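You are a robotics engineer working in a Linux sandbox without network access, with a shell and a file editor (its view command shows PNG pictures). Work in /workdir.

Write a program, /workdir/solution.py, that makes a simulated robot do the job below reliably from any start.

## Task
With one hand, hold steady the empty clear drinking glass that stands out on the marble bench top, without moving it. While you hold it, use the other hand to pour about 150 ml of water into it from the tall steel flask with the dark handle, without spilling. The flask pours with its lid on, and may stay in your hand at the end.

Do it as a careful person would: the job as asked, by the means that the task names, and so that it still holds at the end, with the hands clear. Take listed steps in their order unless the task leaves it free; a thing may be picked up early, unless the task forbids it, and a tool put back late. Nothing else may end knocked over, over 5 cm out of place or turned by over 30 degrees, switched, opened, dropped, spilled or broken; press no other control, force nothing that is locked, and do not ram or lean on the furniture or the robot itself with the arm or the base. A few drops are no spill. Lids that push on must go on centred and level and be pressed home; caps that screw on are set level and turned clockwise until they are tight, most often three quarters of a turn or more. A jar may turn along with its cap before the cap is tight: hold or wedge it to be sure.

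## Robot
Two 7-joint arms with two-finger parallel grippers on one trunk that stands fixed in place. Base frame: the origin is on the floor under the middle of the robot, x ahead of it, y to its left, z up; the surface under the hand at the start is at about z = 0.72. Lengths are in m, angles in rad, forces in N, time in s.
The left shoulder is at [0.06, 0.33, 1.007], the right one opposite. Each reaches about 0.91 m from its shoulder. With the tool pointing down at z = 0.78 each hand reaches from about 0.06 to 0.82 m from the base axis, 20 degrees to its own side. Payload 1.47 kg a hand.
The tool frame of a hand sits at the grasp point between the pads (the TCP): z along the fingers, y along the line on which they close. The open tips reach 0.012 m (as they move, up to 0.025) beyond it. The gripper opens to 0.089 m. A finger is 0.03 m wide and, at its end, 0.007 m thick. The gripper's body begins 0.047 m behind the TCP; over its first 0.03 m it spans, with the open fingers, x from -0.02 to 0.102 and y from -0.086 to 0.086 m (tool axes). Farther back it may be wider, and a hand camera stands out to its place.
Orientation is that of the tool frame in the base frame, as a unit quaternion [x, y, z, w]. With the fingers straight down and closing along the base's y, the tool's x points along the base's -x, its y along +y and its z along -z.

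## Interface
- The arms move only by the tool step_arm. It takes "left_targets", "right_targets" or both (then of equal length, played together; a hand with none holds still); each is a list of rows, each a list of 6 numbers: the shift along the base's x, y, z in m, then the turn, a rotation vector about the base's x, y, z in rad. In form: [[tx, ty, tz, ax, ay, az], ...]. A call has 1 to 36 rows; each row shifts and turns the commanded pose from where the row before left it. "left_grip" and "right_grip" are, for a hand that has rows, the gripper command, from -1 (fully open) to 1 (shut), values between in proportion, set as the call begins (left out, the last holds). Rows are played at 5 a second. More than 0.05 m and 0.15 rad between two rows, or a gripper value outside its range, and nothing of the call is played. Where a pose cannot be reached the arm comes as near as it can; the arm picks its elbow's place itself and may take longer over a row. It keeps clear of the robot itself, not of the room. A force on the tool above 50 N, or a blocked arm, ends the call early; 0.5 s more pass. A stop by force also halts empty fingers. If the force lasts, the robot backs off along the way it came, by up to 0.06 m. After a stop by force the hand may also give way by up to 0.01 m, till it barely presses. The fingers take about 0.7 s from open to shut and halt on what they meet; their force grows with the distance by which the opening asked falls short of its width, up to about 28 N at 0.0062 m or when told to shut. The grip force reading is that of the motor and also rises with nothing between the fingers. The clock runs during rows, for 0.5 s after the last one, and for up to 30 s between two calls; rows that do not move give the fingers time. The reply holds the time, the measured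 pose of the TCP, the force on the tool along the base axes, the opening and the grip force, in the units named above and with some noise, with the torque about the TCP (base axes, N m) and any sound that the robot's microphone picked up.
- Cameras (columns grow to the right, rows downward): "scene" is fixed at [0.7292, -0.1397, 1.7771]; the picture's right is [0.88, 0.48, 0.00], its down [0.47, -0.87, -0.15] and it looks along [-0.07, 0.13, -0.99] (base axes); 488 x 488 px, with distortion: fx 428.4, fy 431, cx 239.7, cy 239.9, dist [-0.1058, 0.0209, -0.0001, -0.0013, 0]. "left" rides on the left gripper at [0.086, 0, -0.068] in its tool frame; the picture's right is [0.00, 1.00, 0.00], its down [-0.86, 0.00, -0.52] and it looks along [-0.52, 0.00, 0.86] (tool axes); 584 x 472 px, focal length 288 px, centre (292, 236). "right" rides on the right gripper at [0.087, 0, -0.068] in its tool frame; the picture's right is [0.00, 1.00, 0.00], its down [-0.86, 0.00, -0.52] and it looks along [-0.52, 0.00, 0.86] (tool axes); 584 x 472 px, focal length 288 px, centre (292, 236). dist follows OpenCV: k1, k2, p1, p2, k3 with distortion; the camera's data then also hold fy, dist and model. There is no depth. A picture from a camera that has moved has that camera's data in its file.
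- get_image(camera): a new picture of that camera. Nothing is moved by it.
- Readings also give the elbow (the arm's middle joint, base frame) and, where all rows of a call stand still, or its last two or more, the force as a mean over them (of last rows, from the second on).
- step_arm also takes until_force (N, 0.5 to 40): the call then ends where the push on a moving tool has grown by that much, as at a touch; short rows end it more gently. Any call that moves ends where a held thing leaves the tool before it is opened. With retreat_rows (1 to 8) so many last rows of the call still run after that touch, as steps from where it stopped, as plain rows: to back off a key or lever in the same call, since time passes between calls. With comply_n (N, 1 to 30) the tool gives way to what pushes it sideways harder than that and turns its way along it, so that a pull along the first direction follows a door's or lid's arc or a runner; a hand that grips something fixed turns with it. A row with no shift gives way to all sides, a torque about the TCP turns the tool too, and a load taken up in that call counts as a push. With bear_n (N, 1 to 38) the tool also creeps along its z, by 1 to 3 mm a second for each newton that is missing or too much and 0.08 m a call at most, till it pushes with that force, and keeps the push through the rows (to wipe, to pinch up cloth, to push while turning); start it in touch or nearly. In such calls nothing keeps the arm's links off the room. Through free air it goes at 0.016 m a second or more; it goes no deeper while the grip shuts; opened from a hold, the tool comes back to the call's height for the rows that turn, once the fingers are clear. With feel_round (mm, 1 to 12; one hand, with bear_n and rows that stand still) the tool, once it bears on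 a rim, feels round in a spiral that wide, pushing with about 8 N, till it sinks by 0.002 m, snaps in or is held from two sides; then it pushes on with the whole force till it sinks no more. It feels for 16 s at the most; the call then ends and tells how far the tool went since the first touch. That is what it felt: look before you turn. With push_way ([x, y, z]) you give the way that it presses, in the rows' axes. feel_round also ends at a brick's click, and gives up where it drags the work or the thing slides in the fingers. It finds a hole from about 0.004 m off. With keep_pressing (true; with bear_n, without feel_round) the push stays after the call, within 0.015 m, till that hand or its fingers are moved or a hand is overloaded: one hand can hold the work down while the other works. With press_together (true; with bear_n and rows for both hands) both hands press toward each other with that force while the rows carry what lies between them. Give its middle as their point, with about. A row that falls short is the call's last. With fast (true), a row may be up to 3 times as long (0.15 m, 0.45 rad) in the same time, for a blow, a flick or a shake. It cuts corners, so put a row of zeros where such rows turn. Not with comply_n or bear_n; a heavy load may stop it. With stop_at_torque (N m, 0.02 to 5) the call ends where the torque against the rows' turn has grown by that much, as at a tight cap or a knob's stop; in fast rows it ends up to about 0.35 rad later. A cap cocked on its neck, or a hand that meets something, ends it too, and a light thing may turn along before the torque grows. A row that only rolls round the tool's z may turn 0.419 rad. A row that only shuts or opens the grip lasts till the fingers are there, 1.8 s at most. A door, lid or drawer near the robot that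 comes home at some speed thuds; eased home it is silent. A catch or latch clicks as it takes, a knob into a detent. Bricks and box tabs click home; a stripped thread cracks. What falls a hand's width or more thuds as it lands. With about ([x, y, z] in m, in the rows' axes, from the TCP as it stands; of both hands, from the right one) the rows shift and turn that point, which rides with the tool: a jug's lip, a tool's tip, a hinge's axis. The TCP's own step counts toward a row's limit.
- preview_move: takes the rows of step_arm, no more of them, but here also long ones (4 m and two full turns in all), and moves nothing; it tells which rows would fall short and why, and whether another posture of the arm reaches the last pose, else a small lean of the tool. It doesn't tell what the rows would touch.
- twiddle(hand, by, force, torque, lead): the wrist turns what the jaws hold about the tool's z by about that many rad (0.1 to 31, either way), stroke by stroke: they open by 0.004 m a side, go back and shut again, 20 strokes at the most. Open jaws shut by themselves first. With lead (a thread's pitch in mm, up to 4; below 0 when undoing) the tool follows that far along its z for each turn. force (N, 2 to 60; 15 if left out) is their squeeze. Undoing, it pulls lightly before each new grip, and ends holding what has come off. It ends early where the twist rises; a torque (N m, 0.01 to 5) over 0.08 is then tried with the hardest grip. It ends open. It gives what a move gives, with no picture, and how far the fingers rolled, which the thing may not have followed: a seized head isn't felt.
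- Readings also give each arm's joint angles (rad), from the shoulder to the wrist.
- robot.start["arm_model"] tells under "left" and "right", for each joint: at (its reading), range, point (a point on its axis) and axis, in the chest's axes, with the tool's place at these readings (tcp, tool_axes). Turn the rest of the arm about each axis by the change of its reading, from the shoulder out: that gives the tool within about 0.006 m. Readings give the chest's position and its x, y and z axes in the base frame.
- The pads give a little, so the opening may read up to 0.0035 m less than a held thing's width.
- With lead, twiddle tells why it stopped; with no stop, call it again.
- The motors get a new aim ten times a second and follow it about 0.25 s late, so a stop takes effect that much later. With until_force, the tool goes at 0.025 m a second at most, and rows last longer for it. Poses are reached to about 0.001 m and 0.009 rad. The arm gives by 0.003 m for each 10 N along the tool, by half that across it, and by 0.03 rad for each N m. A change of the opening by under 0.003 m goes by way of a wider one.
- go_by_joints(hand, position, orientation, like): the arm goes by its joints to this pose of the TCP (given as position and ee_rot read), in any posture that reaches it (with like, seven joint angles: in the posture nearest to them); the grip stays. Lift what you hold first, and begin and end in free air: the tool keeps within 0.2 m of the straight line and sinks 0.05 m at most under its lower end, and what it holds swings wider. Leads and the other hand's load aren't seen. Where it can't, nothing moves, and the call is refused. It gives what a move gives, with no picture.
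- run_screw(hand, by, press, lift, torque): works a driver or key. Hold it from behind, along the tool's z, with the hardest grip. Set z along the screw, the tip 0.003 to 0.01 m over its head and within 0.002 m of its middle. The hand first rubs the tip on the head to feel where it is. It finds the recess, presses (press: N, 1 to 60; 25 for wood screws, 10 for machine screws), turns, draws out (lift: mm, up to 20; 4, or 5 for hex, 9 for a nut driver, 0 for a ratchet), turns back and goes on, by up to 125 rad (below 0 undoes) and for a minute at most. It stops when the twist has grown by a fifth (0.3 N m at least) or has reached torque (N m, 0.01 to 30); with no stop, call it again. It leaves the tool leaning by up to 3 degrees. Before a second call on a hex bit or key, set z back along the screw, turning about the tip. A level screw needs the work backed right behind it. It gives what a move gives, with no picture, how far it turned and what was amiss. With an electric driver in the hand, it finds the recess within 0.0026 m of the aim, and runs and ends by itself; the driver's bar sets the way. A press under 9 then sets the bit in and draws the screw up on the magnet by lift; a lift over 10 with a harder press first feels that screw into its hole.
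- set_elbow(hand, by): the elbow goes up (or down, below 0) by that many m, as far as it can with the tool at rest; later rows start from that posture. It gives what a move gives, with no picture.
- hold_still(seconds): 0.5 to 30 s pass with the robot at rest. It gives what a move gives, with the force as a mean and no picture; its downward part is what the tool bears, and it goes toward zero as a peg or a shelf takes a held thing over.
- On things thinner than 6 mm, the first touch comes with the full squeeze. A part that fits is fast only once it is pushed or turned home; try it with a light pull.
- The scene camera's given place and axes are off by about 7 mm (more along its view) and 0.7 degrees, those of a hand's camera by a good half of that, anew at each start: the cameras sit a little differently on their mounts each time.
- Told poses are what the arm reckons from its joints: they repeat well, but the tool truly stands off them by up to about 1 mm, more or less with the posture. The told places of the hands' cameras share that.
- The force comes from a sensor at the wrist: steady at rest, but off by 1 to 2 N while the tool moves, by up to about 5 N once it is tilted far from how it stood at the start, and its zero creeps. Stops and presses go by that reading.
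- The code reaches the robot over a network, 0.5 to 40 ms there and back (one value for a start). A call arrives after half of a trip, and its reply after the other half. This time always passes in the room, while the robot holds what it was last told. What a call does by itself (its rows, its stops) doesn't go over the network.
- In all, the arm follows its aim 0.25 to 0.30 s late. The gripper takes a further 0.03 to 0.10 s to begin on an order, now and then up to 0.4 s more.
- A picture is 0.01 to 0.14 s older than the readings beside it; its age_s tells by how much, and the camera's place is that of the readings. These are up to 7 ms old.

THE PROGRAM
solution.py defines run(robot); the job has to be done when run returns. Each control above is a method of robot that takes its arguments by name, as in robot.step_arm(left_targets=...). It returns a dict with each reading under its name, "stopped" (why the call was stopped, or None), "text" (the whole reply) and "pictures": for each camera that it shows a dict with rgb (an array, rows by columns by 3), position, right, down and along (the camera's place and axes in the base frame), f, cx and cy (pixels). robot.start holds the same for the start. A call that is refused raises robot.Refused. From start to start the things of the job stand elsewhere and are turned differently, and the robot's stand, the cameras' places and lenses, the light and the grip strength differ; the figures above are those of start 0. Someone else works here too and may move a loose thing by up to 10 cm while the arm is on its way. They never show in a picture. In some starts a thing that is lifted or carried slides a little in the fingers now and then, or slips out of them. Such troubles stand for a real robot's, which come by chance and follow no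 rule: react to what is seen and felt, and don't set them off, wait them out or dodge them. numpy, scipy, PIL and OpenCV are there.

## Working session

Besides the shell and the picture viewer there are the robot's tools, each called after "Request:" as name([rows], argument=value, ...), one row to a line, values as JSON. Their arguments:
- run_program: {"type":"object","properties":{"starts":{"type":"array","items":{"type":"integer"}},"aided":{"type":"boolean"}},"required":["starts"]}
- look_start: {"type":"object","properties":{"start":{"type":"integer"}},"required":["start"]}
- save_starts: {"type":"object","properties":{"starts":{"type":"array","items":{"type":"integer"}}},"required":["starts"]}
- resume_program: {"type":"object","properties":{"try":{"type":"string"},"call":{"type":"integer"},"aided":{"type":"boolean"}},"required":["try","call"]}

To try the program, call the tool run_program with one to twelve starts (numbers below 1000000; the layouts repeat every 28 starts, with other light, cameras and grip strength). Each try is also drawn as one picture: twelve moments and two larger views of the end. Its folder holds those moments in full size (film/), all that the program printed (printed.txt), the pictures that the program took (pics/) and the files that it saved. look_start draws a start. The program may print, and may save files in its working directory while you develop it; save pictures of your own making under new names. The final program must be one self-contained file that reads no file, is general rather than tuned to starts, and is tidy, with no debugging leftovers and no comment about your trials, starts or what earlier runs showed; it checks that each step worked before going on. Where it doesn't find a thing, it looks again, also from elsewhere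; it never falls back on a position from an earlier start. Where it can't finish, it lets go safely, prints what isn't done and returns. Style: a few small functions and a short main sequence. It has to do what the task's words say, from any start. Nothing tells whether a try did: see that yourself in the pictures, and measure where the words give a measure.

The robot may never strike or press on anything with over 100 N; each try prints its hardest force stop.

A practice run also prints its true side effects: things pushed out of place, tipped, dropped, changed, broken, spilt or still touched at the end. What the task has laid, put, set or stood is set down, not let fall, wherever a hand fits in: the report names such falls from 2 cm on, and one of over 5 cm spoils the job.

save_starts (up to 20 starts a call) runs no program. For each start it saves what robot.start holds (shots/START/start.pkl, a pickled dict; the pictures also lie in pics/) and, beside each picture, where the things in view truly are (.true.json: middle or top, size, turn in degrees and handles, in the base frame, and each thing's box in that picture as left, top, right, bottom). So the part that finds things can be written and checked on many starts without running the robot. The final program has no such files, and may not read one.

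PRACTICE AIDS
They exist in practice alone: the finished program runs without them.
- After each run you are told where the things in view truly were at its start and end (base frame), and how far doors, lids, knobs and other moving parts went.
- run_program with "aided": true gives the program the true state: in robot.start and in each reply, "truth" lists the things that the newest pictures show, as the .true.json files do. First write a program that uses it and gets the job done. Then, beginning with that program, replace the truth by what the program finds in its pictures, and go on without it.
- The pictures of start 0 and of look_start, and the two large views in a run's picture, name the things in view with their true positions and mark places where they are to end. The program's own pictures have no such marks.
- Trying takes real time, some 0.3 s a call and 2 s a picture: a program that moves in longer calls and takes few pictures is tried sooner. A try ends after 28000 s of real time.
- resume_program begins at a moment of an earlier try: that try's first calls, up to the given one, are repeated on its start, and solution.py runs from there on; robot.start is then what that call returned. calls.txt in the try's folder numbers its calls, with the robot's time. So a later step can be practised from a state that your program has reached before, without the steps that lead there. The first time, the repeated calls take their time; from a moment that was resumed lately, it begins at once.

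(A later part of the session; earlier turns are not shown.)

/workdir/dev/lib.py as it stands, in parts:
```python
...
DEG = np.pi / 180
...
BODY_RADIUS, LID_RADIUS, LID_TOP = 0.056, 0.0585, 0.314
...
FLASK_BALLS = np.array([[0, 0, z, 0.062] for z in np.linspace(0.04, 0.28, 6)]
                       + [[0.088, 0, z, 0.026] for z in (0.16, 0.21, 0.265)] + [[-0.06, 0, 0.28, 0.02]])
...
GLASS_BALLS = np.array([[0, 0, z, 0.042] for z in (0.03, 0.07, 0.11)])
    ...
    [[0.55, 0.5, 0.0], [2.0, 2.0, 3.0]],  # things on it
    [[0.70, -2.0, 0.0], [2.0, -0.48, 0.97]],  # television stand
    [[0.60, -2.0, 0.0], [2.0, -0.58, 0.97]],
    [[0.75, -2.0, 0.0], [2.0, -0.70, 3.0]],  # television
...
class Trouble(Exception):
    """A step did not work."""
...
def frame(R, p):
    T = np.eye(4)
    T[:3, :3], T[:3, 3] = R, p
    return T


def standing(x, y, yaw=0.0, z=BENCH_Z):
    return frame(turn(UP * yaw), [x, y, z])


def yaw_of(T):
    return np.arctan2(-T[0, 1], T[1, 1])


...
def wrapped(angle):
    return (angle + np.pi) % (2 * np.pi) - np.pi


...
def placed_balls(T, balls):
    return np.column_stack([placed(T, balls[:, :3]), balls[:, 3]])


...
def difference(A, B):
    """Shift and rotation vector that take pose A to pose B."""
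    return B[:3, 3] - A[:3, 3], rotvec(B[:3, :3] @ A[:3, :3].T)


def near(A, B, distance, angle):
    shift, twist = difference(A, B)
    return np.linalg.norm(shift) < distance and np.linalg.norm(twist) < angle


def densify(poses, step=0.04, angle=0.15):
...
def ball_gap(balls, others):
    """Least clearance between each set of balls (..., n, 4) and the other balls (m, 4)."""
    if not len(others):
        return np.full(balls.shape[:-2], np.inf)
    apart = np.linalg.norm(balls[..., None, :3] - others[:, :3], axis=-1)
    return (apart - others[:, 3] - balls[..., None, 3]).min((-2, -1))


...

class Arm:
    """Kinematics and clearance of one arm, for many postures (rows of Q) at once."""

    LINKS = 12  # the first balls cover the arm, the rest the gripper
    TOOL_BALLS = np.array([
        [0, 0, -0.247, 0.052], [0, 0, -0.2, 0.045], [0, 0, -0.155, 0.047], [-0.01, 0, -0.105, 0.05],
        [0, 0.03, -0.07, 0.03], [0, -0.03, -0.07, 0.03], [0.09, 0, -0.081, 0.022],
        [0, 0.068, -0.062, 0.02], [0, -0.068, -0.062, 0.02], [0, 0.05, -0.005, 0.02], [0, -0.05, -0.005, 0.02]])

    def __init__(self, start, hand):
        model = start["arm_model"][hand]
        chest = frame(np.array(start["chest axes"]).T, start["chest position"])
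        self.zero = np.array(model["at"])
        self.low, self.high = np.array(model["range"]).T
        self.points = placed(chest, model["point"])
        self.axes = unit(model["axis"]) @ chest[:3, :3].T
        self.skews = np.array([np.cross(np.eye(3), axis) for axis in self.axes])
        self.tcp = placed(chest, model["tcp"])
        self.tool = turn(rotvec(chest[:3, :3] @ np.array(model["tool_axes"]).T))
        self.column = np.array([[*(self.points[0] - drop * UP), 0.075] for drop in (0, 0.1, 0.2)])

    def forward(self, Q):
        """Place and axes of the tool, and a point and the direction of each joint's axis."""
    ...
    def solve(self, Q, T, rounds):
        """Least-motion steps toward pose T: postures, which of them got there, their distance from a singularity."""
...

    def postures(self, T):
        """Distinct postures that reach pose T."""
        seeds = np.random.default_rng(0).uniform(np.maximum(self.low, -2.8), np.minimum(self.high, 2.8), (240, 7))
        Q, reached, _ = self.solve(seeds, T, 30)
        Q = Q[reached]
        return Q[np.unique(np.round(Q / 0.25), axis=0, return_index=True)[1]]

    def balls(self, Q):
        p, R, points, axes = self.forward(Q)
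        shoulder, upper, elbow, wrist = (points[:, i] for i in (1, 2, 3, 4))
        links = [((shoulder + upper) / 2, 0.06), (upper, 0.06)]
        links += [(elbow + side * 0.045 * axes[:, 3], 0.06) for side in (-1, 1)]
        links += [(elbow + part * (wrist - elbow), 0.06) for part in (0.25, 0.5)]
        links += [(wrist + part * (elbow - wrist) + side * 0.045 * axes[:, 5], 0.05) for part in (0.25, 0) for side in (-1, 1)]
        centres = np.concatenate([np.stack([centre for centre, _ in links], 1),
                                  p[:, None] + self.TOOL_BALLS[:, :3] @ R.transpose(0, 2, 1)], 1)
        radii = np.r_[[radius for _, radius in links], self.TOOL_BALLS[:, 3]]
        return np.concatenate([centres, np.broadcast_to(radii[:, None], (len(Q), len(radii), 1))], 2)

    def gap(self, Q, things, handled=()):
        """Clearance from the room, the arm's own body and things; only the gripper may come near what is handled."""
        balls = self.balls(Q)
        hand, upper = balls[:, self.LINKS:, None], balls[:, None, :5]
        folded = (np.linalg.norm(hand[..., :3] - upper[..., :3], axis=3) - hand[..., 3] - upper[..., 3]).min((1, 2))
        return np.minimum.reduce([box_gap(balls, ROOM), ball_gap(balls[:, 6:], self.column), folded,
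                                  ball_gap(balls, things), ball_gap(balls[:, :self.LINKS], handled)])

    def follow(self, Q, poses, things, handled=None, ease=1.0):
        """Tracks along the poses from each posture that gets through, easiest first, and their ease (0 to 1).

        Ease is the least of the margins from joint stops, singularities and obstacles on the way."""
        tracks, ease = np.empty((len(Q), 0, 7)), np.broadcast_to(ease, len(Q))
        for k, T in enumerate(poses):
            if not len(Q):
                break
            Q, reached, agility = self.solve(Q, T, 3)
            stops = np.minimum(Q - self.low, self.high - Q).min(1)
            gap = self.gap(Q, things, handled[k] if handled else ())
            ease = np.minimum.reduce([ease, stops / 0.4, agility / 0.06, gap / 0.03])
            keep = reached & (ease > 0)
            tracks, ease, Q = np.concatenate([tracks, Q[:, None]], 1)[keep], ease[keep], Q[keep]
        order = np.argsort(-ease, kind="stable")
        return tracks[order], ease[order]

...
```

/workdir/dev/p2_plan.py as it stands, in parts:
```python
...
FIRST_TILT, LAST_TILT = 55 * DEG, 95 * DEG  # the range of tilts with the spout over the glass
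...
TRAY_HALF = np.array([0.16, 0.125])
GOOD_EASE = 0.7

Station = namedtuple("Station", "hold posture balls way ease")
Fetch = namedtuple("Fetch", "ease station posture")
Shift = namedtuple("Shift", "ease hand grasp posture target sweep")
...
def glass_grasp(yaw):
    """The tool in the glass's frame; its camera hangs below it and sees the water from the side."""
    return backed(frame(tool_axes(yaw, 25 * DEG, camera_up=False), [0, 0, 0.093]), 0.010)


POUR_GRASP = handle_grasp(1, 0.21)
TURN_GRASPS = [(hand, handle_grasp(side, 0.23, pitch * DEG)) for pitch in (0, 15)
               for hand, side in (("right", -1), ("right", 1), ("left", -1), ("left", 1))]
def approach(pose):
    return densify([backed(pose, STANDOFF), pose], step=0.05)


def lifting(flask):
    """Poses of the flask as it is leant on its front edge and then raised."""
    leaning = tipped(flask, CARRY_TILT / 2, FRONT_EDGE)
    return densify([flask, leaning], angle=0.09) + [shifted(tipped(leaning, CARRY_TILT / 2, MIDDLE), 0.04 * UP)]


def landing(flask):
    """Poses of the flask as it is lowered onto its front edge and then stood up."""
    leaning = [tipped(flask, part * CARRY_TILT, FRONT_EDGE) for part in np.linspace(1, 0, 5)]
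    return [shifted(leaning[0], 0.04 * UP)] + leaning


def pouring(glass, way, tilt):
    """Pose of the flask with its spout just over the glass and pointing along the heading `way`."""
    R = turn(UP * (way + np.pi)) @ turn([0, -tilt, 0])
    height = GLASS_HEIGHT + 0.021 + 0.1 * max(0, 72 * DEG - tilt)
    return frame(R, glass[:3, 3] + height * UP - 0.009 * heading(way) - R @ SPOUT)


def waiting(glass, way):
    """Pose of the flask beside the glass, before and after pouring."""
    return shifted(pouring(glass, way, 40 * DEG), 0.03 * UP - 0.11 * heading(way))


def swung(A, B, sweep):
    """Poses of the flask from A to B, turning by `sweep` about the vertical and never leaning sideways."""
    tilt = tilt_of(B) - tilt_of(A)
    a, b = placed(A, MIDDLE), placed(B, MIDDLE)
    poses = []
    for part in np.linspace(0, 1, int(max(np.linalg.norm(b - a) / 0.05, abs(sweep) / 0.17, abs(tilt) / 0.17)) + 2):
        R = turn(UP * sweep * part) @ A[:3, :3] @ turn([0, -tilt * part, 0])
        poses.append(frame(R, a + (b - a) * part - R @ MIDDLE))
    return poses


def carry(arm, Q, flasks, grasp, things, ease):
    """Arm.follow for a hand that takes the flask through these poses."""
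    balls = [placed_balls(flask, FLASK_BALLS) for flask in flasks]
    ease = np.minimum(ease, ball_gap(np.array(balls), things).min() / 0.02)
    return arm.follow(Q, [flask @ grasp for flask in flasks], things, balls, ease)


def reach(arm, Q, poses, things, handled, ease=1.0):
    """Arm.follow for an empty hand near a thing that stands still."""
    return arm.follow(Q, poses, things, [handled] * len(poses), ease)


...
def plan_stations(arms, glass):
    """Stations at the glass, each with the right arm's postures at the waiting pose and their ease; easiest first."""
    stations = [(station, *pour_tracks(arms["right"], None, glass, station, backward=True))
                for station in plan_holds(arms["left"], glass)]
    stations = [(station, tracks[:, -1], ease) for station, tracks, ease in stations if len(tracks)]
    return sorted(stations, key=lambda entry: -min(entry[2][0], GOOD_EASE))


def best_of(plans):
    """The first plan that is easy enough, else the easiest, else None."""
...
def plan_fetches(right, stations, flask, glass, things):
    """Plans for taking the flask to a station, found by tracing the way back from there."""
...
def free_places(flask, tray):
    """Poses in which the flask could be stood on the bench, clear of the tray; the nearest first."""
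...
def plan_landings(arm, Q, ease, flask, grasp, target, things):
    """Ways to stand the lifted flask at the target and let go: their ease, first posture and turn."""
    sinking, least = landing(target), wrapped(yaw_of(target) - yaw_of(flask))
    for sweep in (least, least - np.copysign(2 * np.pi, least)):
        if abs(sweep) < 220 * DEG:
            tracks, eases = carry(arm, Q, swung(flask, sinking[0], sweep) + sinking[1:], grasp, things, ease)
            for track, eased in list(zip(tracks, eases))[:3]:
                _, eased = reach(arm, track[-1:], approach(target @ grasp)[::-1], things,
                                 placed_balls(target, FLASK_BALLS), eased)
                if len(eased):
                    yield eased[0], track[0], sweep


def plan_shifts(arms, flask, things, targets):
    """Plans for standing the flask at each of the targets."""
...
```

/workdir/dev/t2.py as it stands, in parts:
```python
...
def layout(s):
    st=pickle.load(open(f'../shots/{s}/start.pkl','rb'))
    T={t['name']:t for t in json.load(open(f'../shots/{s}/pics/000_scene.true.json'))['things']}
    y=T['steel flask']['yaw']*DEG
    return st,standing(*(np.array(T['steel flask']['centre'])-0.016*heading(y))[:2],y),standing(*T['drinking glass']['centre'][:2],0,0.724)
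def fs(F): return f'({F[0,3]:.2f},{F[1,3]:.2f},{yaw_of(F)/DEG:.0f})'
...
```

View /workdir/dev/m.png

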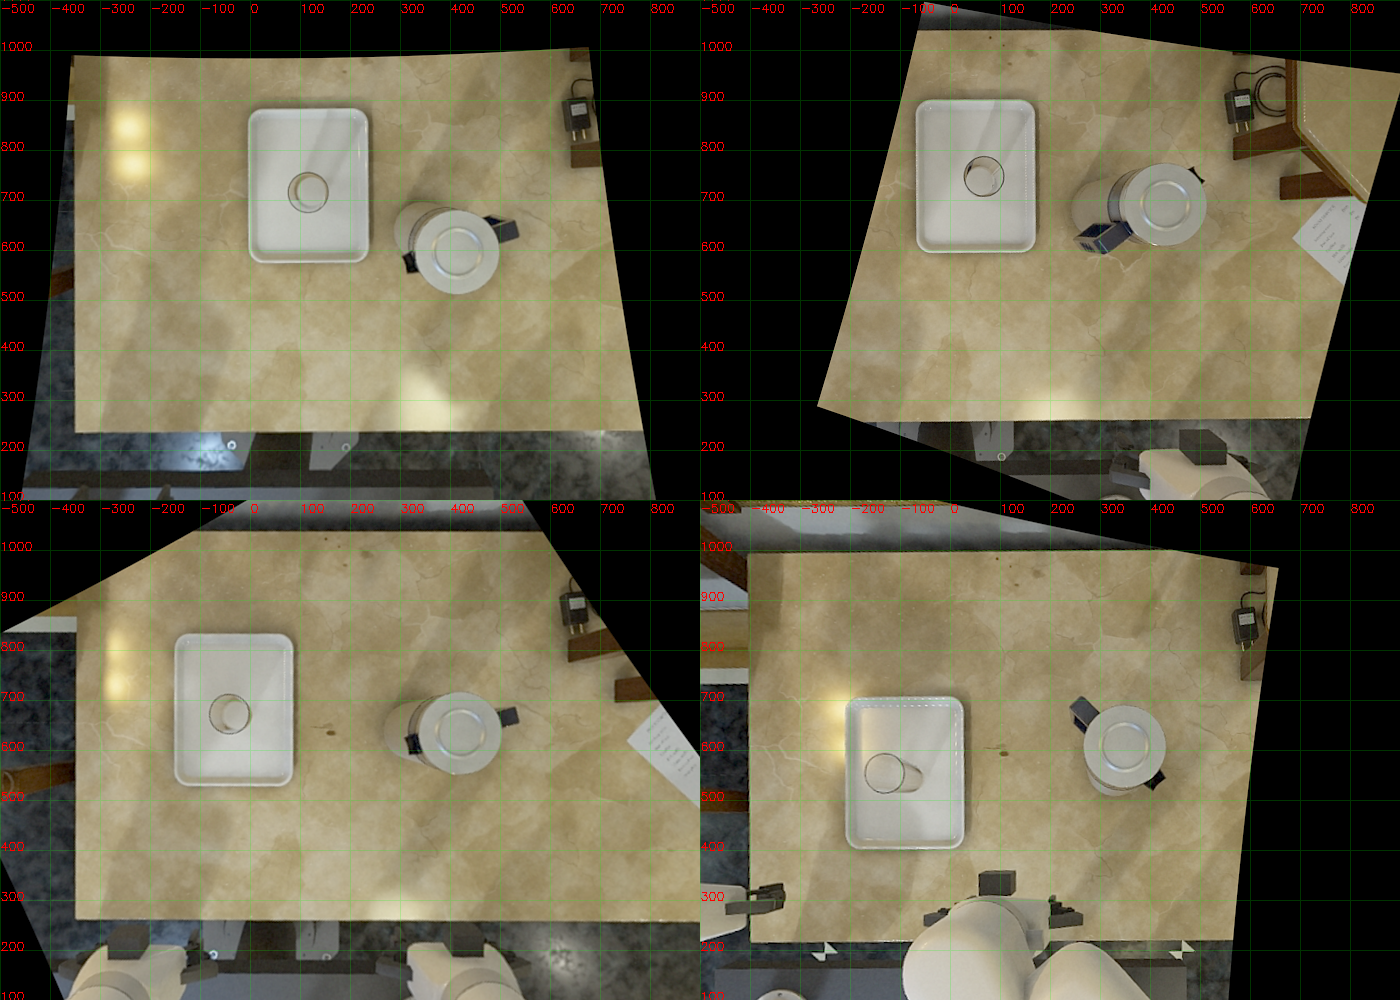

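```bash
cd /workdir/dev; sed -i 's/\[\[0.70, -2.0, 0.0\], \[2.0, -0.48, 0.97\]\]/[[0.70, -2.0, 0.0], [2.0, -0.51, 0.97]]/; s/\[\[0.60, -2.0, 0.0\], \[2.0, -0.58, 0.97\]\]/[[0.60, -2.0, 0.0], [2.0, -0.60, 0.97]]/' p1_geom.py
cat >> p2_plan.py <<'EOF'


def plan_turn(arms, stations, flask, glass, things, tray):
    """A shift that lets the right hand fetch the flask for pouring, or failing that one that helps toward it."""
    def graded(shifts):
        for shift in shifts:
            fetch = best_of(plan_fetches(arms["right"], stations[:4], shift.target, glass, things["right"]))
            if fetch:
                yield shift._replace(ease=min(shift.ease, fetch.ease) + 0.15)

    def away(pose):
        return abs(wrapped(yaw_of(pose) - HANDY_YAW)) + 4 * np.linalg.norm(pose[:2, 3] - HANDY_SPOT)

    places = free_places(flask, tray)
    handy = [place for place in places if abs(wrapped(yaw_of(place) - HANDY_YAW)) < 95 * DEG]
    better = sorted((place for place in places if away(place) < away(flask) - 0.3), key=away)
    return (best_of(graded(plan_shifts(arms, flask, things, handy)))
            or next((shift for shift in plan_shifts(arms, flask, things, better) if shift.ease > 0.2), None))
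EOF
python - <<'EOF'
s=open('p2_plan.py').read()
s=s.replace("GOOD_EASE = 0.7\n","HANDY_YAW, HANDY_SPOT = -105 * DEG, np.array([0.58, -0.26])  # round here the flask is easy to fetch\nGOOD_EASE = 0.7\n")
s=s.replace('''            for track, eased in list(zip(tracks, eases))[:3]:
                _, eased = reach(arm, track[-1:], approach(target @ grasp)[::-1], things,
                                 placed_balls(target, FLASK_BALLS), eased)
                if len(eased):
                    yield eased[0], track[0], sweep
''','''            leaving, eases = reach(arm, tracks[:, -1], approach(target @ grasp)[::-1], things,
                                   placed_balls(target, FLASK_BALLS), eases) if len(tracks) else ((), ())
            if len(leaving):
                yield eases[0], tracks[np.abs(tracks[:, -1] - leaving[0, 0]).sum(1).argmin(), 0], sweep
''')
open('p2_plan.py','w').write(s)
EOF
cat > p3_hand.py <<'EOF'


# ---------------------------------------------------------------- the robot

FULL_OPENING = 0.089
PARKED = {"left": np.array([2.0, -0.45, -0.5, 2.03, -0.21, 1.52, -2.37]),
          "right": np.array([0.2, -0.6, -0.5, 2.05, -0.26, 1.58, -2.37])}


class Rig:
    """The robot, its newest readings and its two hands."""

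    def __init__(self, robot):
        self.robot, self.readings = robot, robot.start
        self.hands = {name: Hand(self, name) for name in ("left", "right")}
        self.left, self.right = self.hands.values()
        self.arms = {name: hand.arm for name, hand in self.hands.items()}

    def call(self, control, **arguments):
        """Use a control; True unless it was stopped early."""
        try:
            self.readings = getattr(self.robot, control)(**arguments)
        except self.robot.Refused as refusal:
            raise Trouble(f"{control} was refused: {refusal}") from None
        return not self.readings["stopped"]

    def other(self, hand):
        return self.left if hand is self.right else self.right


class Hand:
    def __init__(self, rig, name):
        self.rig, self.name, self.arm = rig, name, Arm(rig.robot.start, name)
        self.aim = self.pose()

    def reading(self, key):
        return np.array(self.rig.readings[f"{self.name}_{key}"])

    def pose(self):
        return frame(Rotation.from_quat(self.reading("ee_rot")).as_matrix(), self.reading("position"))

    def posture(self):
        return self.reading("joint angles")

    def balls(self):
        return self.arm.balls(self.posture()[None])[0]

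    def move(self, poses, step=0.02, angle=0.08, **options):
        """Take the tool through the poses; False if a touch or a loss stopped it on the way."""
        poses = densify([self.aim, *poses], step, angle)
        rows = [np.concatenate(difference(A, B)).tolist() for A, B in zip(poses, poses[1:])]
        for first in range(0, len(rows), 36):
            if not self.rig.call("step_arm", **{f"{self.name}_targets": rows[first:first + 36]}, **options):
                self.aim = self.pose()
                return False
        self.aim = poses[-1]
        if not near(self.pose(), self.aim, 0.015, 0.1):
            self.aim = self.pose()
            raise Trouble(f"the {self.name} hand fell short of its aim")
        return True

    def open_to(self, opening):
        grip = 1 - 2 * opening / FULL_OPENING
        self.rig.call("step_arm", **{f"{self.name}_targets": [[0] * 6] * 3, f"{self.name}_grip": grip})

    def travel(self, goal, things):
        """Bring the empty hand to a posture by its joints, round the things and the other arm."""
        things = np.vstack([things, self.rig.other(self).balls()])
        for _ in range(20):
            route = self.arm.route(self.posture(), goal, things)
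            if route is None:
                break
            leg = route[self.arm.plain_stretch(route)]
            places, axes = self.arm.forward(leg[None])[:2]
            free = self.rig.call("go_by_joints", hand=self.name, position=places[0].tolist(), like=leg.tolist(),
                                 orientation=Rotation.from_matrix(axes[0]).as_quat().tolist())
            self.aim = frame(axes[0], places[0]) if free else self.pose()
            if not free:
                break
            if np.abs(self.posture() - goal).max() < 0.2 and np.allclose(leg, goal):
                return
        raise Trouble(f"the {self.name} arm found no clear way")

    def park(self, things):
        if np.abs(self.posture() - PARKED[self.name]).max() > 0.2:
            self.travel(PARKED[self.name], things)
EOF
cat >> p1_geom.py <<'EOF'

    def plain_stretch(self, route):
        """How far the route runs straight in the joints with the tool close to a straight line."""
        places = self.forward(route)[0]
        for end in range(2, len(route)):
            parts = np.linspace(0, 1, end + 1)[:, None]
            if (np.abs(route[0] + parts * (route[end] - route[0]) - route[:end + 1]).max() > 0.06
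                    or np.linalg.norm(places[0] + parts * (places[end] - places[0]) - places[:end + 1], axis=1).max() > 0.1
                    or places[:end, 2].min() < min(places[0, 2], places[end, 2]) - 0.02):
                return end - 1
        return len(route) - 1
EOF
cat p1_geom.py p2_plan.py p3_hand.py > lib.py
cat > t4.py <<'EOF'
from t2 import *
for s in range(28):
    st,F,G=layout(s); arms={h:Arm(st,h) for h in('left','right')}
    gb=placed_balls(G,GLASS_BALLS); fb=placed_balls(F,FLASK_BALLS)
    pb={h:arms[h].balls(PARKED[h][None])[0] for h in arms}
    if s==0:
        for h in arms: print(h,arms[h].forward(PARKED[h][None])[0],arms[h].forward(PARKED[h][None])[2][0,3],arms[h].gap(PARKED[h][None],gb))
    things={'left':np.vstack([gb,pb['right']]),'right':np.vstack([gb,pb['left']])}
    t=time.time(); S=plan_stations(arms,G)
    f=best_of(plan_fetches(arms['right'],S,F,G,things['right']))
    print(s,fs(F),G[:2,3], 'fetch',f and f'{f.ease:.2f} {f.station.way/DEG:.0f}',end=' ')
    def rt(h,a,b,th):
        r=arms[h].route(a,b,th)
        if r is None: return 'NOROUTE'
        n=0;L=len(r)
        while len(r)>1: r=r[arms[h].plain_stretch(r):]; n+=1
        return f'{L}/{n}'
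    for h in arms: print('park',rt(h,np.array(st[h+'_joint angles']),PARKED[h],np.vstack([gb,fb])),end=' ')
    if not f or f.ease<0.3:
        p=plan_turn(arms,S,F,G,things,G[:2,3]+(0.011,0.007))
        print(p and f'turn {p.ease-0.15:.2f} {p.hand} {p.sweep/DEG:.0f} {fs(p.target)}', p and rt(p.hand,PARKED[p.hand],p.posture,np.vstack([things[p.hand],fb])),end=' ')
    else: print(rt('right',PARKED['right'],f.posture,np.vstack([things['right'],fb])),f.posture,rt('left',PARKED['left'],f.station.posture,gb),f.station.posture,end=' ')
    print(f'{time.time()-t:.1f}s',flush=True)
EOF
OMP_NUM_THREADS=1 timeout 570 python t4.py
```

```text
left [[ 0.14 -0.02  1.1 ]] [0.12 0.4  1.29] [0.12]
right [[ 0.35 -0.5   1.13]] [-0.06 -0.38  1.27] [0.21]
0 (0.75,-0.15,-107) [0.85 0.08] fetch 0.74 75 park 17/1 park 27/1 103/2 [-0.2   0.29  0.77  2.52 -2.31  1.45  2.7 ] 52/2 [-0.27  0.66  0.64  1.8  -2.75  0.4  -0.71] 0.8s
1 (0.62,-0.19,31) [0.74 0.04] fetch None park 22/1 park 19/1 turn 0.55 left -46 (0.50,-0.20,-15) 85/2 1.5s
2 (0.77,-0.17,-148) [0.79 0.13] fetch 0.74 90 park 22/1 park 20/1 97/2 [ 0.41  0.99  0.68  1.46 -1.8   2.14  2.33] 95/2 [-0.51  0.87  1.    2.29  0.34 -0.98  2.3 ] 0.7s
3 (0.68,-0.25,-64) [0.69 0.01] fetch 0.76 105 park 24/1 park 24/1 NOROUTE [-1.84  1.69  1.28  2.55 -0.53 -0.28 -1.34] 49/2 [ 2.59 -1.39 -1.64  2.35 -2.59  1.69 -1.31] 0.9s
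4 (0.68,-0.29,-177) [0.51 0.08] fetch 0.54 90 park 18/1 park 22/1 96/2 [ 0.63  1.14  0.32  0.98 -1.37  2.31  2.29] 43/2 [ 2.49 -1.24 -1.46  2.88 -2.29  1.99 -0.98] 0.9s
5 (0.55,-0.13,-6) [0.55 0.08] fetch 0.18 120 park 23/1 park 21/1 turn 0.65 right -39 (0.66,-0.12,-45) 45/2 8.2s
6 (0.63,-0.18,114) [0.64 0.08] fetch None park 20/1 park 17/1 turn 0.59 right 51 (0.50,-0.28,165) 112/3 3.4s
7 (0.67,-0.23,-72) [0.74 0.07] fetch 0.75 105 park 17/1 park 21/1 70/3 [-1.63  1.39  1.12  2.69 -0.68 -0.82 -1.08] 53/2 [-0.57  0.76  1.25  2.27 -2.35  1.14 -0.98] 0.8s
8 (0.68,-0.31,128) [ 0.74 -0.07] fetch None park 24/1 park 24/1 turn 0.17 right 52 (0.66,-0.28,-180) 39/2 28.1s
9 (0.78,-0.27,55) [0.61 0.03] fetch None park 19/1 park 22/1 turn 0.72 right 110 (0.50,-0.28,165) 85/2 5.7s
10 (0.56,-0.33,44) [0.54 0.08] fetch None park 24/1 park 19/1 turn 0.70 left -59 (0.42,-0.20,-15) 53/2 3.3s
11 (0.62,-0.16,156) [0.72 0.08] fetch None park 25/1 park 17/1 turn 0.56 right 9 (0.58,-0.36,165) 50/3 7.2s
12 (0.82,-0.17,55) [0.72 0.08] fetch None park 25/1 park 22/1 turn 0.39 left -85 (0.42,-0.20,-30) 45/2 5.8s
13 (0.62,-0.27,-133) [ 0.74 -0.04] fetch 0.74 75 park 24/1 park 22/1 105/2 [-0.38  0.67  1.36  2.59 -1.74  2.21  2.74] 56/3 [-0.57  1.09  1.33  2.17 -2.56  1.08 -1.28] 0.9s
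14 (0.61,-0.24,55) [0.61 0.03] fetch None park 27/1 park 20/1 turn 0.71 left -70 (0.42,-0.20,-15) 57/2 2.8s
15 (0.60,-0.15,-53) [0.78 0.08] fetch 0.78 105 park 22/1 park 19/1 NOROUTE [-1.88  1.69  1.26  2.73 -0.37 -0.23 -1.53] 52/2 [-0.51  0.53  0.89  2.12 -2.74  0.56 -0.7 ] 0.8s
16 (0.69,-0.24,41) [0.69 0.04] fetch None park 22/1 park 19/1 turn 0.62 left -56 (0.42,-0.20,-15) 74/3 3.3s
17 (0.72,-0.22,-71) [0.8  0.08] fetch 0.75 105 park 97/2 park 29/1 60/3 [-1.45  1.36  1.13  2.5  -0.69 -0.82 -0.95] 52/2 [-0.42  0.56  0.8   2.04 -2.75  0.51 -0.69] 0.8s
18 (0.62,-0.29,-176) [0.57 0.08] fetch 0.77 90 park 19/1 park 21/1 102/2 [ 0.34  1.09  0.84  1.34 -1.49  2.55  2.58] 68/2 [-1.3   0.66  1.8   2.85 -2.55  0.99 -0.88] 0.8s
19 (0.61,-0.25,-87) [0.77 0.03] fetch 0.34 120 park 28/1 park 20/1 63/2 [ 1.68 -1.34 -2.12  2.99 -0.54 -1.5  -1.26] 49/2 [-0.26  1.46  1.49  1.9  -2.58  1.8  -1.33] 1.0s
20 (0.82,-0.13,116) [0.62 0.13] fetch None park 28/1 park 18/1 turn 0.71 right 49 (0.58,-0.36,165) 63/4 4.1s
21 (0.66,-0.33,-74) [ 0.74 -0.12] fetch 0.50 90 park 25/1 park 23/1 75/2 [-0.97  0.73  0.24  2.42 -1.06 -1.43 -0.07] 50/2 [-0.45  0.98  1.17  1.97 -2.64  0.66 -1.24] 1.0s
22 (0.67,-0.29,154) [0.69 0.06] fetch None park 23/1 park 19/1 turn 0.46 right 26 (0.42,-0.44,-180) 47/2 25.8s
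23 (0.76,-0.13,171) [0.6  0.08] fetch None park 24/1 park 18/1 turn 0.59 right 9 (0.58,-0.20,-180) 37/2 3.6s
24 (0.64,-0.32,-74) [0.67 0.03] fetch 0.77 105 park 27/1 park 24/1 89/4 [-2.01  1.46  1.1   2.68 -0.96 -0.52 -0.93] 80/3 [-0.9   1.02  1.46  2.51 -2.61  1.1  -1.21] 0.8s
25 (0.64,-0.21,137) [0.69 0.06] fetch None park 23/1 park 19/1 turn 0.42 right 43 (0.50,-0.44,-180) 45/2 29.4s
26 (0.64,-0.26,-64) [0.78 0.08] fetch 0.77 105 park 15/1 park 20/1 NOROUTE [-2.03  1.7   1.28  2.66 -0.38 -0.2  -1.51] 52/2 [-0.51  0.53  0.89  2.13 -2.74  0.56 -0.69] 0.8s
27 (0.73,-0.24,114) [0.78 0.03] fetch None park 19/1 park 18/1 turn 0.18 right -129 (0.42,-0.44,-15) 88/2 31.9s
```

```bash
cd /workdir/dev; python - <<'EOF'
s=open('p1_geom.py').read()
a=s.index('    def postures(self, T):'); b=s.index('    def balls(self, Q):')
s=s[:a]+'''    def ways_at(self, T):
        """Ways that begin at pose T, in distinct postures."""
        seeds = np.random.default_rng(0).uniform(np.maximum(self.low, -2.8), np.minimum(self.high, 2.8), (300, 7))
        Q, reached, _ = self.solve(seeds, T, 30)
        Q = Q[reached]
        Q = Q[np.unique(np.round(Q / 0.25), axis=0, return_index=True)[1]]
        return Ways(Q, Q, np.ones(len(Q)))

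    def way_on(self):
        """The way that begins in the arm's present posture."""
        return Ways(self.posture[None], self.posture[None], np.ones(1))

'''+s[b:]
a=s.index('    def follow(self'); b=s.index('    def plain_stretch')
s=s[:a]+'''    def follow(self, ways, poses, things, handled, ease=1.0):
        """Those of the ways that can go on along the poses; `handled` has the balls of the handled thing at each."""
        first, Q, ease = ways.first, ways.last, np.minimum(ways.ease, ease)
        for T, balls in zip(poses, handled):
            if not len(Q):
                break
            Q, reached, agility = self.solve(Q, T, 3)
            stops = np.minimum(Q - self.low, self.high - Q).min(1)
            ease = np.minimum.reduce([ease, stops / 0.4, agility / 0.06, self.gap(Q, things, balls) / 0.03])
            keep = reached & (ease > 0)
            first, Q, ease = first[keep], Q[keep], ease[keep]
        return Ways(first, Q, ease)

    def handiest(self, Q, ease):
        """Index of a posture that is easy and not far from the present one."""
        return np.argmax(np.minimum(ease, GOOD_EASE) - 0.04 * np.linalg.norm(Q - self.posture, axis=1))

    def route(self, goal, things):
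        """Closely spaced postures on a clear way to the goal, or None; two random trees grow till they meet."""
        need = min(0.04, *self.gap(np.array([self.posture, goal]), things)) - 0.004
        rng = np.random.default_rng(0)

        def line(a, b):
            return np.linspace(a, b, int(np.abs(b - a).max() / 0.05) + 2)

        def clear_part(a, b):
            Q = line(a, b)
            return Q[np.minimum.accumulate(self.gap(Q, things)) > need]

        def grow(tree, toward):
            branch = min(tree, key=lambda branch: np.linalg.norm(branch[-1] - toward))
            tree.append(branch + [clear_part(branch[-1], toward)[-1]])
            return tree[-1]

        trees, sample = [[[self.posture]], [[goal]]], goal
        for k in range(600):
            grown = grow(trees[k % 2], sample)
            met = grow(trees[1 - k % 2], grown[-1])
            if np.allclose(grown[-1], met[-1]):
                corners = (grown + met[::-1])[::-1 if k % 2 else 1]
                break
            sample = self.posture + rng.random() * (goal - self.posture) + rng.normal(0, 0.3 + 0.003 * k, 7)
            sample = sample.clip(self.low + 0.2, self.high - 0.2)
        else:
            return None
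        Q = np.vstack([line(a, b) for a, b in zip(corners, corners[1:])])
        for _ in range(2):
            lines = []
            while len(Q) > 1:
                end = next((k for k in range(len(Q) - 1, 1, -3) if np.allclose(clear_part(Q[0], Q[k])[-1], Q[k])), 1)
                lines, Q = lines + [line(Q[0], Q[end])], Q[end:]
            Q = np.vstack(lines)[::-1]
        return Q

'''+s[b:]
s=s.replace('''class Arm:
''','''# Ways along a chain of poses: first and last postures, and the ease (0 to 1) of each, which is the
# least of its margins from joint stops, singularities and obstacles.
Ways = namedtuple("Ways", "first last ease")
GOOD_EASE = 0.7


class Arm:
''')
s=s.replace('''        self.zero = np.array(model["at"])
''','''        self.zero, self.posture = np.array(model["at"]), np.array(start[f"{hand}_joint angles"])
''')
open('p1_geom.py','w').write(s)

s=open('p2_plan.py').read()
s=s.replace("GOOD_EASE = 0.7\n","")
a=s.index('def carry(arm')
s=s[:a]+'''def carry(arm, ways, flasks, grasp, things, ease=1.0):
    """Arm.follow for a hand that takes the flask through these poses."""
    if not len(ways.ease):
        return ways
    balls = np.array([placed_balls(flask, FLASK_BALLS) for flask in flasks])
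    return arm.follow(ways, [flask @ grasp for flask in flasks], things, balls,
                      min(ease, ball_gap(balls, things).min() / 0.02))


def reach(arm, ways, poses, things, thing, shape):
    """Arm.follow for an empty hand near a thing that stands still."""
    return arm.follow(ways, poses, things, [placed_balls(thing, shape)] * len(poses))


def pour_path(glass, way):
    return densify([waiting(glass, way), pouring(glass, way, FIRST_TILT), pouring(glass, way, LAST_TILT)])


def plan_holds(left, glass):
    """Stations at the glass, in the order of preference."""
    holds = {}
    for yaw in range(-60, 16, 15):
        poses = approach(glass @ glass_grasp(yaw * DEG))
        holds[yaw] = reach(left, left.ways_at(poses[0]), poses, (), glass, GLASS_BALLS)
    for way, yaw in ((90, -15), (90, -30), (105, 0), (105, -15), (75, -30), (90, 0), (75, -15), (105, 15),
                     (75, -45), (60, -45), (60, -30), (120, 15), (120, 0), (45, -60)):
        ways = holds[yaw]
        if len(ways.ease):
            balls = left.balls(ways.last)
            elbow_out = balls[:, 2:6, 1].mean(1)
            k = left.handiest(ways.first, ways.ease.clip(0, GOOD_EASE) + 0.5 * (elbow_out - elbow_out.max()))
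            yield Station(ways.ease[k], glass_grasp(yaw * DEG), ways.first[k], balls[k], way * DEG)


def plan_stations(arms, glass):
    """Stations with the right arm's ways back from the steepest tilt to the waiting pose; the easiest first."""
    stations, right = [], arms["right"]
    for station in plan_holds(arms["left"], glass):
        flasks = pour_path(glass, station.way)[::-1]
        ways = carry(right, right.ways_at(flasks[0] @ POUR_GRASP), flasks, POUR_GRASP, station.balls, station.ease)
        if len(ways.ease):
            stations.append((station, ways))
    return sorted(stations, key=lambda entry: -min(entry[1].ease.max(), GOOD_EASE))


def best_of(plans):
    """The first plan that is easy enough, else the easiest, else None."""
    best = None
    for plan in plans:
        if best is None or plan.ease > best.ease:
            best = plan
            if best.ease >= GOOD_EASE:
                break
    return best


def plan_fetches(right, stations, flask, glass, things):
    """Plans for taking the flask to a station, found by tracing the way back from there."""
    rising = lifting(flask)
    for station, ways in stations:
        flasks = rising + swung(rising[-1], waiting(glass, station.way))
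        ways = carry(right, ways, flasks[::-1], POUR_GRASP, things)
        ways = reach(right, ways, approach(flask @ POUR_GRASP)[::-1], things, flask, FLASK_BALLS)
        if len(ways.ease):
            k = right.handiest(ways.last, ways.ease)
            yield Fetch(ways.ease[k], station, ways.last[k])


def plan_restations(arms, flask, grasp, glass, things):
    """Stations that the right hand can get to from where it now holds the flask."""
    right = arms["right"]
    for station in plan_holds(arms["left"], glass):
        ways = carry(right, right.way_on(), swung(flask, waiting(glass, station.way)), grasp, things)
        ways = carry(right, ways, pour_path(glass, station.way), grasp, station.balls, station.ease)
        if len(ways.ease):
            yield station._replace(ease=ways.ease[0])


def free_places(flask, tray):
    """Poses in which the flask could be stood on the bench, clear of the tray; the nearest first."""
    spots = [(x, y) for x in (0.42, 0.5, 0.58, 0.66, 0.74) for y in (-0.12, -0.2, -0.28, -0.36, -0.44)
             if np.linalg.norm((np.abs((x, y) - tray) - TRAY_HALF).clip(0)) > BODY_RADIUS + 0.025]
    places = [standing(x, y, yaw * DEG) for x, y in spots for yaw in range(-180, 180, 15)]
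    return sorted(places, key=lambda place: abs(wrapped(yaw_of(place) - yaw_of(flask)))
                  + 2 * np.linalg.norm(place[:3, 3] - flask[:3, 3]))


def plan_landings(hand, arm, ways, flask, grasp, target, things):
    """Plans for standing the lifted flask at the target and letting go of it."""
    sinking, least = landing(target), wrapped(yaw_of(target) - yaw_of(flask))
    for sweep in (least, least - np.copysign(2 * np.pi, least)):
        if abs(sweep) < 220 * DEG:
            landed = carry(arm, ways, swung(flask, sinking[0], sweep) + sinking[1:], grasp, things)
            left = reach(arm, landed, approach(target @ grasp)[::-1], things, target, FLASK_BALLS)
            if len(left.ease):
                k = arm.handiest(left.first, left.ease)
                yield Shift(left.ease[k], hand, grasp, left.first[k], target, sweep)


def plan_shifts(arms, flask, things, targets):
    """Plans for lifting the flask with either hand and standing it at each of the targets."""
    rising, pickups = lifting(flask), []
    for hand, grasp in TURN_GRASPS:
        arm, poses = arms[hand], approach(flask @ grasp)
        ways = reach(arm, arm.ways_at(poses[0]), poses, things[hand], flask, FLASK_BALLS)
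        ways = carry(arm, ways, rising, grasp, things[hand])
        if len(ways.ease):
            pickups.append((hand, grasp, ways))
    for target, (hand, grasp, ways) in product(targets, pickups):
        yield from plan_landings(hand, arms[hand], ways, rising[-1], grasp, target, things[hand])


'''+s[s.index('def plan_turn'):]
s=s.replace('"hold posture balls way ease"','"ease hold posture balls way"')
s=s.replace('''def swung(A, B, sweep):
    """Poses of the flask from A to B, turning by `sweep` about the vertical and never leaning sideways."""
''','''def swung(A, B, sweep=None):
    """Poses of the flask from A to B, turning by `sweep` about the vertical and never leaning sideways."""
    sweep = wrapped(yaw_of(B) - yaw_of(A)) if sweep is None else sweep
''')
open('p2_plan.py','w').write(s)

s=open('p3_hand.py').read()
s=s.replace("[2.0, -0.45,","[0.15, -0.45,")
s=s.replace('''            raise Trouble(f"{control} was refused: {refusal}") from None
''','''            raise Trouble(f"{control} was refused: {refusal}") from None
        for hand in self.hands.values():
            hand.arm.posture = hand.reading("joint angles")
''')
s=s.replace('''    def posture(self):
        return self.reading("joint angles")

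''','').replace('self.arm.route(self.posture(), goal','self.arm.route(goal').replace('self.posture()','self.arm.posture')
open('p3_hand.py','w').write(s)
EOF
cat p1_geom.py p2_plan.py p3_hand.py > lib.py
python - <<'EOF'
s=open('/workdir/dev/t4.py').read()
s=s.replace("r=arms[h].route(a,b,th)","old=arms[h].posture; arms[h].posture=a; t0=time.time(); r=arms[h].route(b,th); arms[h].posture=old").replace("return f'{L}/{n}'","return f'{L}/{n}/{time.time()-t0:.1f}'")
s=s.replace("    t=time.time(); S=","    for h in arms: arms[h].posture=PARKED[h]\n    t=time.time(); S=")
open('/workdir/dev/t4.py','w').write(s)
EOF
OMP_NUM_THREADS=1 timeout 570 python t4.py
```

```text
left [[0.38 0.51 1.1 ]] [-0.02  0.37  1.29] [0.05]
right [[ 0.35 -0.5   1.13]] [-0.06 -0.38  1.27] [0.21]
0 (0.75,-0.15,-107) [0.85 0.08] fetch 0.75 90 park 23/1/0.0 park 27/1/0.0 61/3/0.1 [ 1.05  0.8  -0.43  2.33  1.03 -1.28  0.11] 53/3/0.1 [-0.27  0.66  0.64  1.8  -2.75  0.4  -0.71] 0.8s
1 (0.62,-0.19,31) [0.74 0.04] fetch None park 18/1/0.0 park 19/1/0.0 turn 0.55 left -46 (0.50,-0.20,-15) 56/2/0.0 1.7s
2 (0.77,-0.17,-148) [0.79 0.13] fetch 0.79 105 park 18/1/0.0 park 20/1/0.0 83/2/0.1 [ 1.68  1.73 -1.53  1.55  0.13  1.14  1.62] 47/2/0.0 [-0.38  0.49  0.83  2.16 -2.4   0.76 -0.77] 0.8s
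3 (0.68,-0.25,-64) [0.69 0.01] fetch 0.76 105 park 16/1/0.0 park 24/1/0.0 79/4/0.4 [-1.84  1.69  1.28  2.55 -0.53 -0.28 -1.34] 56/3/0.0 [-0.54  1.3   1.48  2.35 -2.53  1.65 -1.25] 1.3s
4 (0.68,-0.29,-177) [0.51 0.08] fetch 0.54 60 park 22/1/0.0 park 22/1/0.0 94/2/0.1 [ 1.01  1.16 -0.46  1.03 -0.82  2.    2.15] 62/3/0.0 [ 1.37 -0.8  -1.35  2.78  2.65  0.24 -0.5 ] 1.2s
5 (0.55,-0.13,-6) [0.55 0.08] fetch 0.18 120 park 17/1/0.0 park 21/1/0.0 turn 0.65 right -39 (0.66,-0.12,-45) 34/2/0.0 8.4s
6 (0.63,-0.18,114) [0.64 0.08] fetch None park 20/1/0.0 park 17/1/0.0 turn 0.58 right 51 (0.42,-0.20,165) 80/2/0.0 5.7s
7 (0.67,-0.23,-72) [0.74 0.07] fetch 0.75 105 park 23/1/0.0 park 21/1/0.0 68/4/0.2 [-1.63  1.39  1.12  2.69 -0.68 -0.82 -1.08] 48/2/0.0 [-0.57  0.76  1.25  2.27 -2.35  1.14 -0.98] 1.0s
8 (0.68,-0.31,128) [ 0.74 -0.07] fetch None park 16/1/0.0 park 24/1/0.0 turn 0.63 right 37 (0.58,-0.36,165) 36/1/0.0 2.4s
9 (0.78,-0.27,55) [0.61 0.03] fetch None park 21/1/0.0 park 22/1/0.0 turn 0.58 right -70 (0.42,-0.36,-15) 91/2/0.1 2.9s
10 (0.56,-0.33,44) [0.54 0.08] fetch None park 16/1/0.0 park 19/1/0.0 turn 0.57 right 121 (0.50,-0.44,165) 58/2/0.0 12.6s
11 (0.62,-0.16,156) [0.72 0.08] fetch None park 15/1/0.0 park 17/1/0.0 turn 0.56 right 9 (0.50,-0.28,165) 37/1/0.0 6.3s
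12 (0.82,-0.17,55) [0.72 0.08] fetch None park 15/1/0.0 park 22/1/0.0 turn 0.39 left -70 (0.50,-0.28,-15) 44/2/0.0 6.1s
13 (0.62,-0.27,-133) [ 0.74 -0.04] fetch 0.83 90 park 16/1/0.0 park 22/1/0.0 60/3/0.1 [ 1.4   0.81 -0.46  2.33  1.86 -1.27 -0.14] 52/3/0.0 [-0.57  1.09  1.33  2.17 -2.56  1.08 -1.28] 1.0s
14 (0.61,-0.24,55) [0.61 0.03] fetch None park 13/1/0.0 park 20/1/0.0 turn 0.71 left -70 (0.50,-0.20,-15) 61/3/0.1 2.0s
15 (0.60,-0.15,-53) [0.78 0.08] fetch 0.78 105 park 18/1/0.0 park 19/1/0.0 70/3/0.2 [-1.88  1.69  1.26  2.73 -0.37 -0.23 -1.53] 53/2/0.0 [-0.51  0.53  0.89  2.12 -2.74  0.56 -0.7 ] 1.0s
16 (0.69,-0.24,41) [0.69 0.04] fetch None park 18/1/0.0 park 19/1/0.0 turn 0.62 left -56 (0.50,-0.20,-15) 55/2/0.0 2.5s
17 (0.72,-0.22,-71) [0.8  0.08] fetch 0.75 105 park 97/1/0.0 park 29/1/0.0 59/3/0.1 [-0.97  0.87  0.63  2.39 -0.8  -1.23 -0.32] 54/2/0.0 [-0.42  0.56  0.8   2.04 -2.75  0.51 -0.69] 0.9s
18 (0.62,-0.29,-176) [0.57 0.08] fetch 0.73 90 park 21/1/0.0 park 21/1/0.0 94/2/0.1 [ 1.35  1.06 -0.77  1.43 -0.59  1.83  2.18] 52/2/0.0 [ 1.87 -0.8  -1.41  2.86 -2.57  1.06 -0.99] 1.0s
19 (0.61,-0.25,-87) [0.77 0.03] fetch 0.40 90 park 12/1/0.0 park 20/1/0.0 67/3/0.1 [-1.52  1.43  1.05  3.   -0.53 -1.45 -1.36] 52/2/0.0 [ 0.67  0.68 -0.52  2.18 -0.47 -0.92 -2.66] 1.3s
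20 (0.82,-0.13,116) [0.62 0.13] fetch None park 12/1/0.0 park 18/1/0.0 turn 0.73 right 49 (0.58,-0.36,165) 56/2/0.0 5.6s
21 (0.66,-0.33,-74) [ 0.74 -0.12] fetch 0.50 105 park 15/1/0.0 park 23/1/0.0 40/2/0.0 [ 1.02 -1.75 -1.8   2.71 -0.07 -0.33 -1.79] 47/2/0.0 [-0.23  0.94  1.15  1.96 -2.42  1.03 -1.16] 1.2s
22 (0.67,-0.29,154) [0.69 0.06] fetch None park 17/1/0.0 park 19/1/0.0 turn 0.60 right 11 (0.58,-0.36,165) 26/1/0.0 3.2s
23 (0.76,-0.13,171) [0.6  0.08] fetch None park 16/1/0.0 park 18/1/0.0 turn 0.69 right 9 (0.58,-0.20,-180) 36/1/0.0 4.8s
24 (0.64,-0.32,-74) [0.67 0.03] fetch 0.71 105 park 13/1/0.0 park 24/1/0.0 67/3/0.4 [-2.1   1.6   1.17  2.74 -0.66 -0.42 -1.27] 53/2/0.1 [ 2.53 -1.44 -1.62  2.44 -2.62  1.74 -1.34] 1.4s
25 (0.64,-0.21,137) [0.69 0.06] fetch None park 17/1/0.0 park 19/1/0.0 turn 0.58 right 28 (0.58,-0.36,165) 45/2/0.0 4.7s
26 (0.64,-0.26,-64) [0.78 0.08] fetch 0.77 105 park 25/1/0.0 park 20/1/0.0 77/4/0.4 [-2.03  1.7   1.28  2.66 -0.38 -0.2  -1.51] 53/2/0.0 [-0.51  0.53  0.89  2.13 -2.74  0.56 -0.69] 1.2s
27 (0.73,-0.24,114) [0.78 0.03] fetch None park 21/1/0.0 park 18/1/0.0 turn 0.79 right 51 (0.58,-0.36,165) 56/2/0.0 3.9s
```

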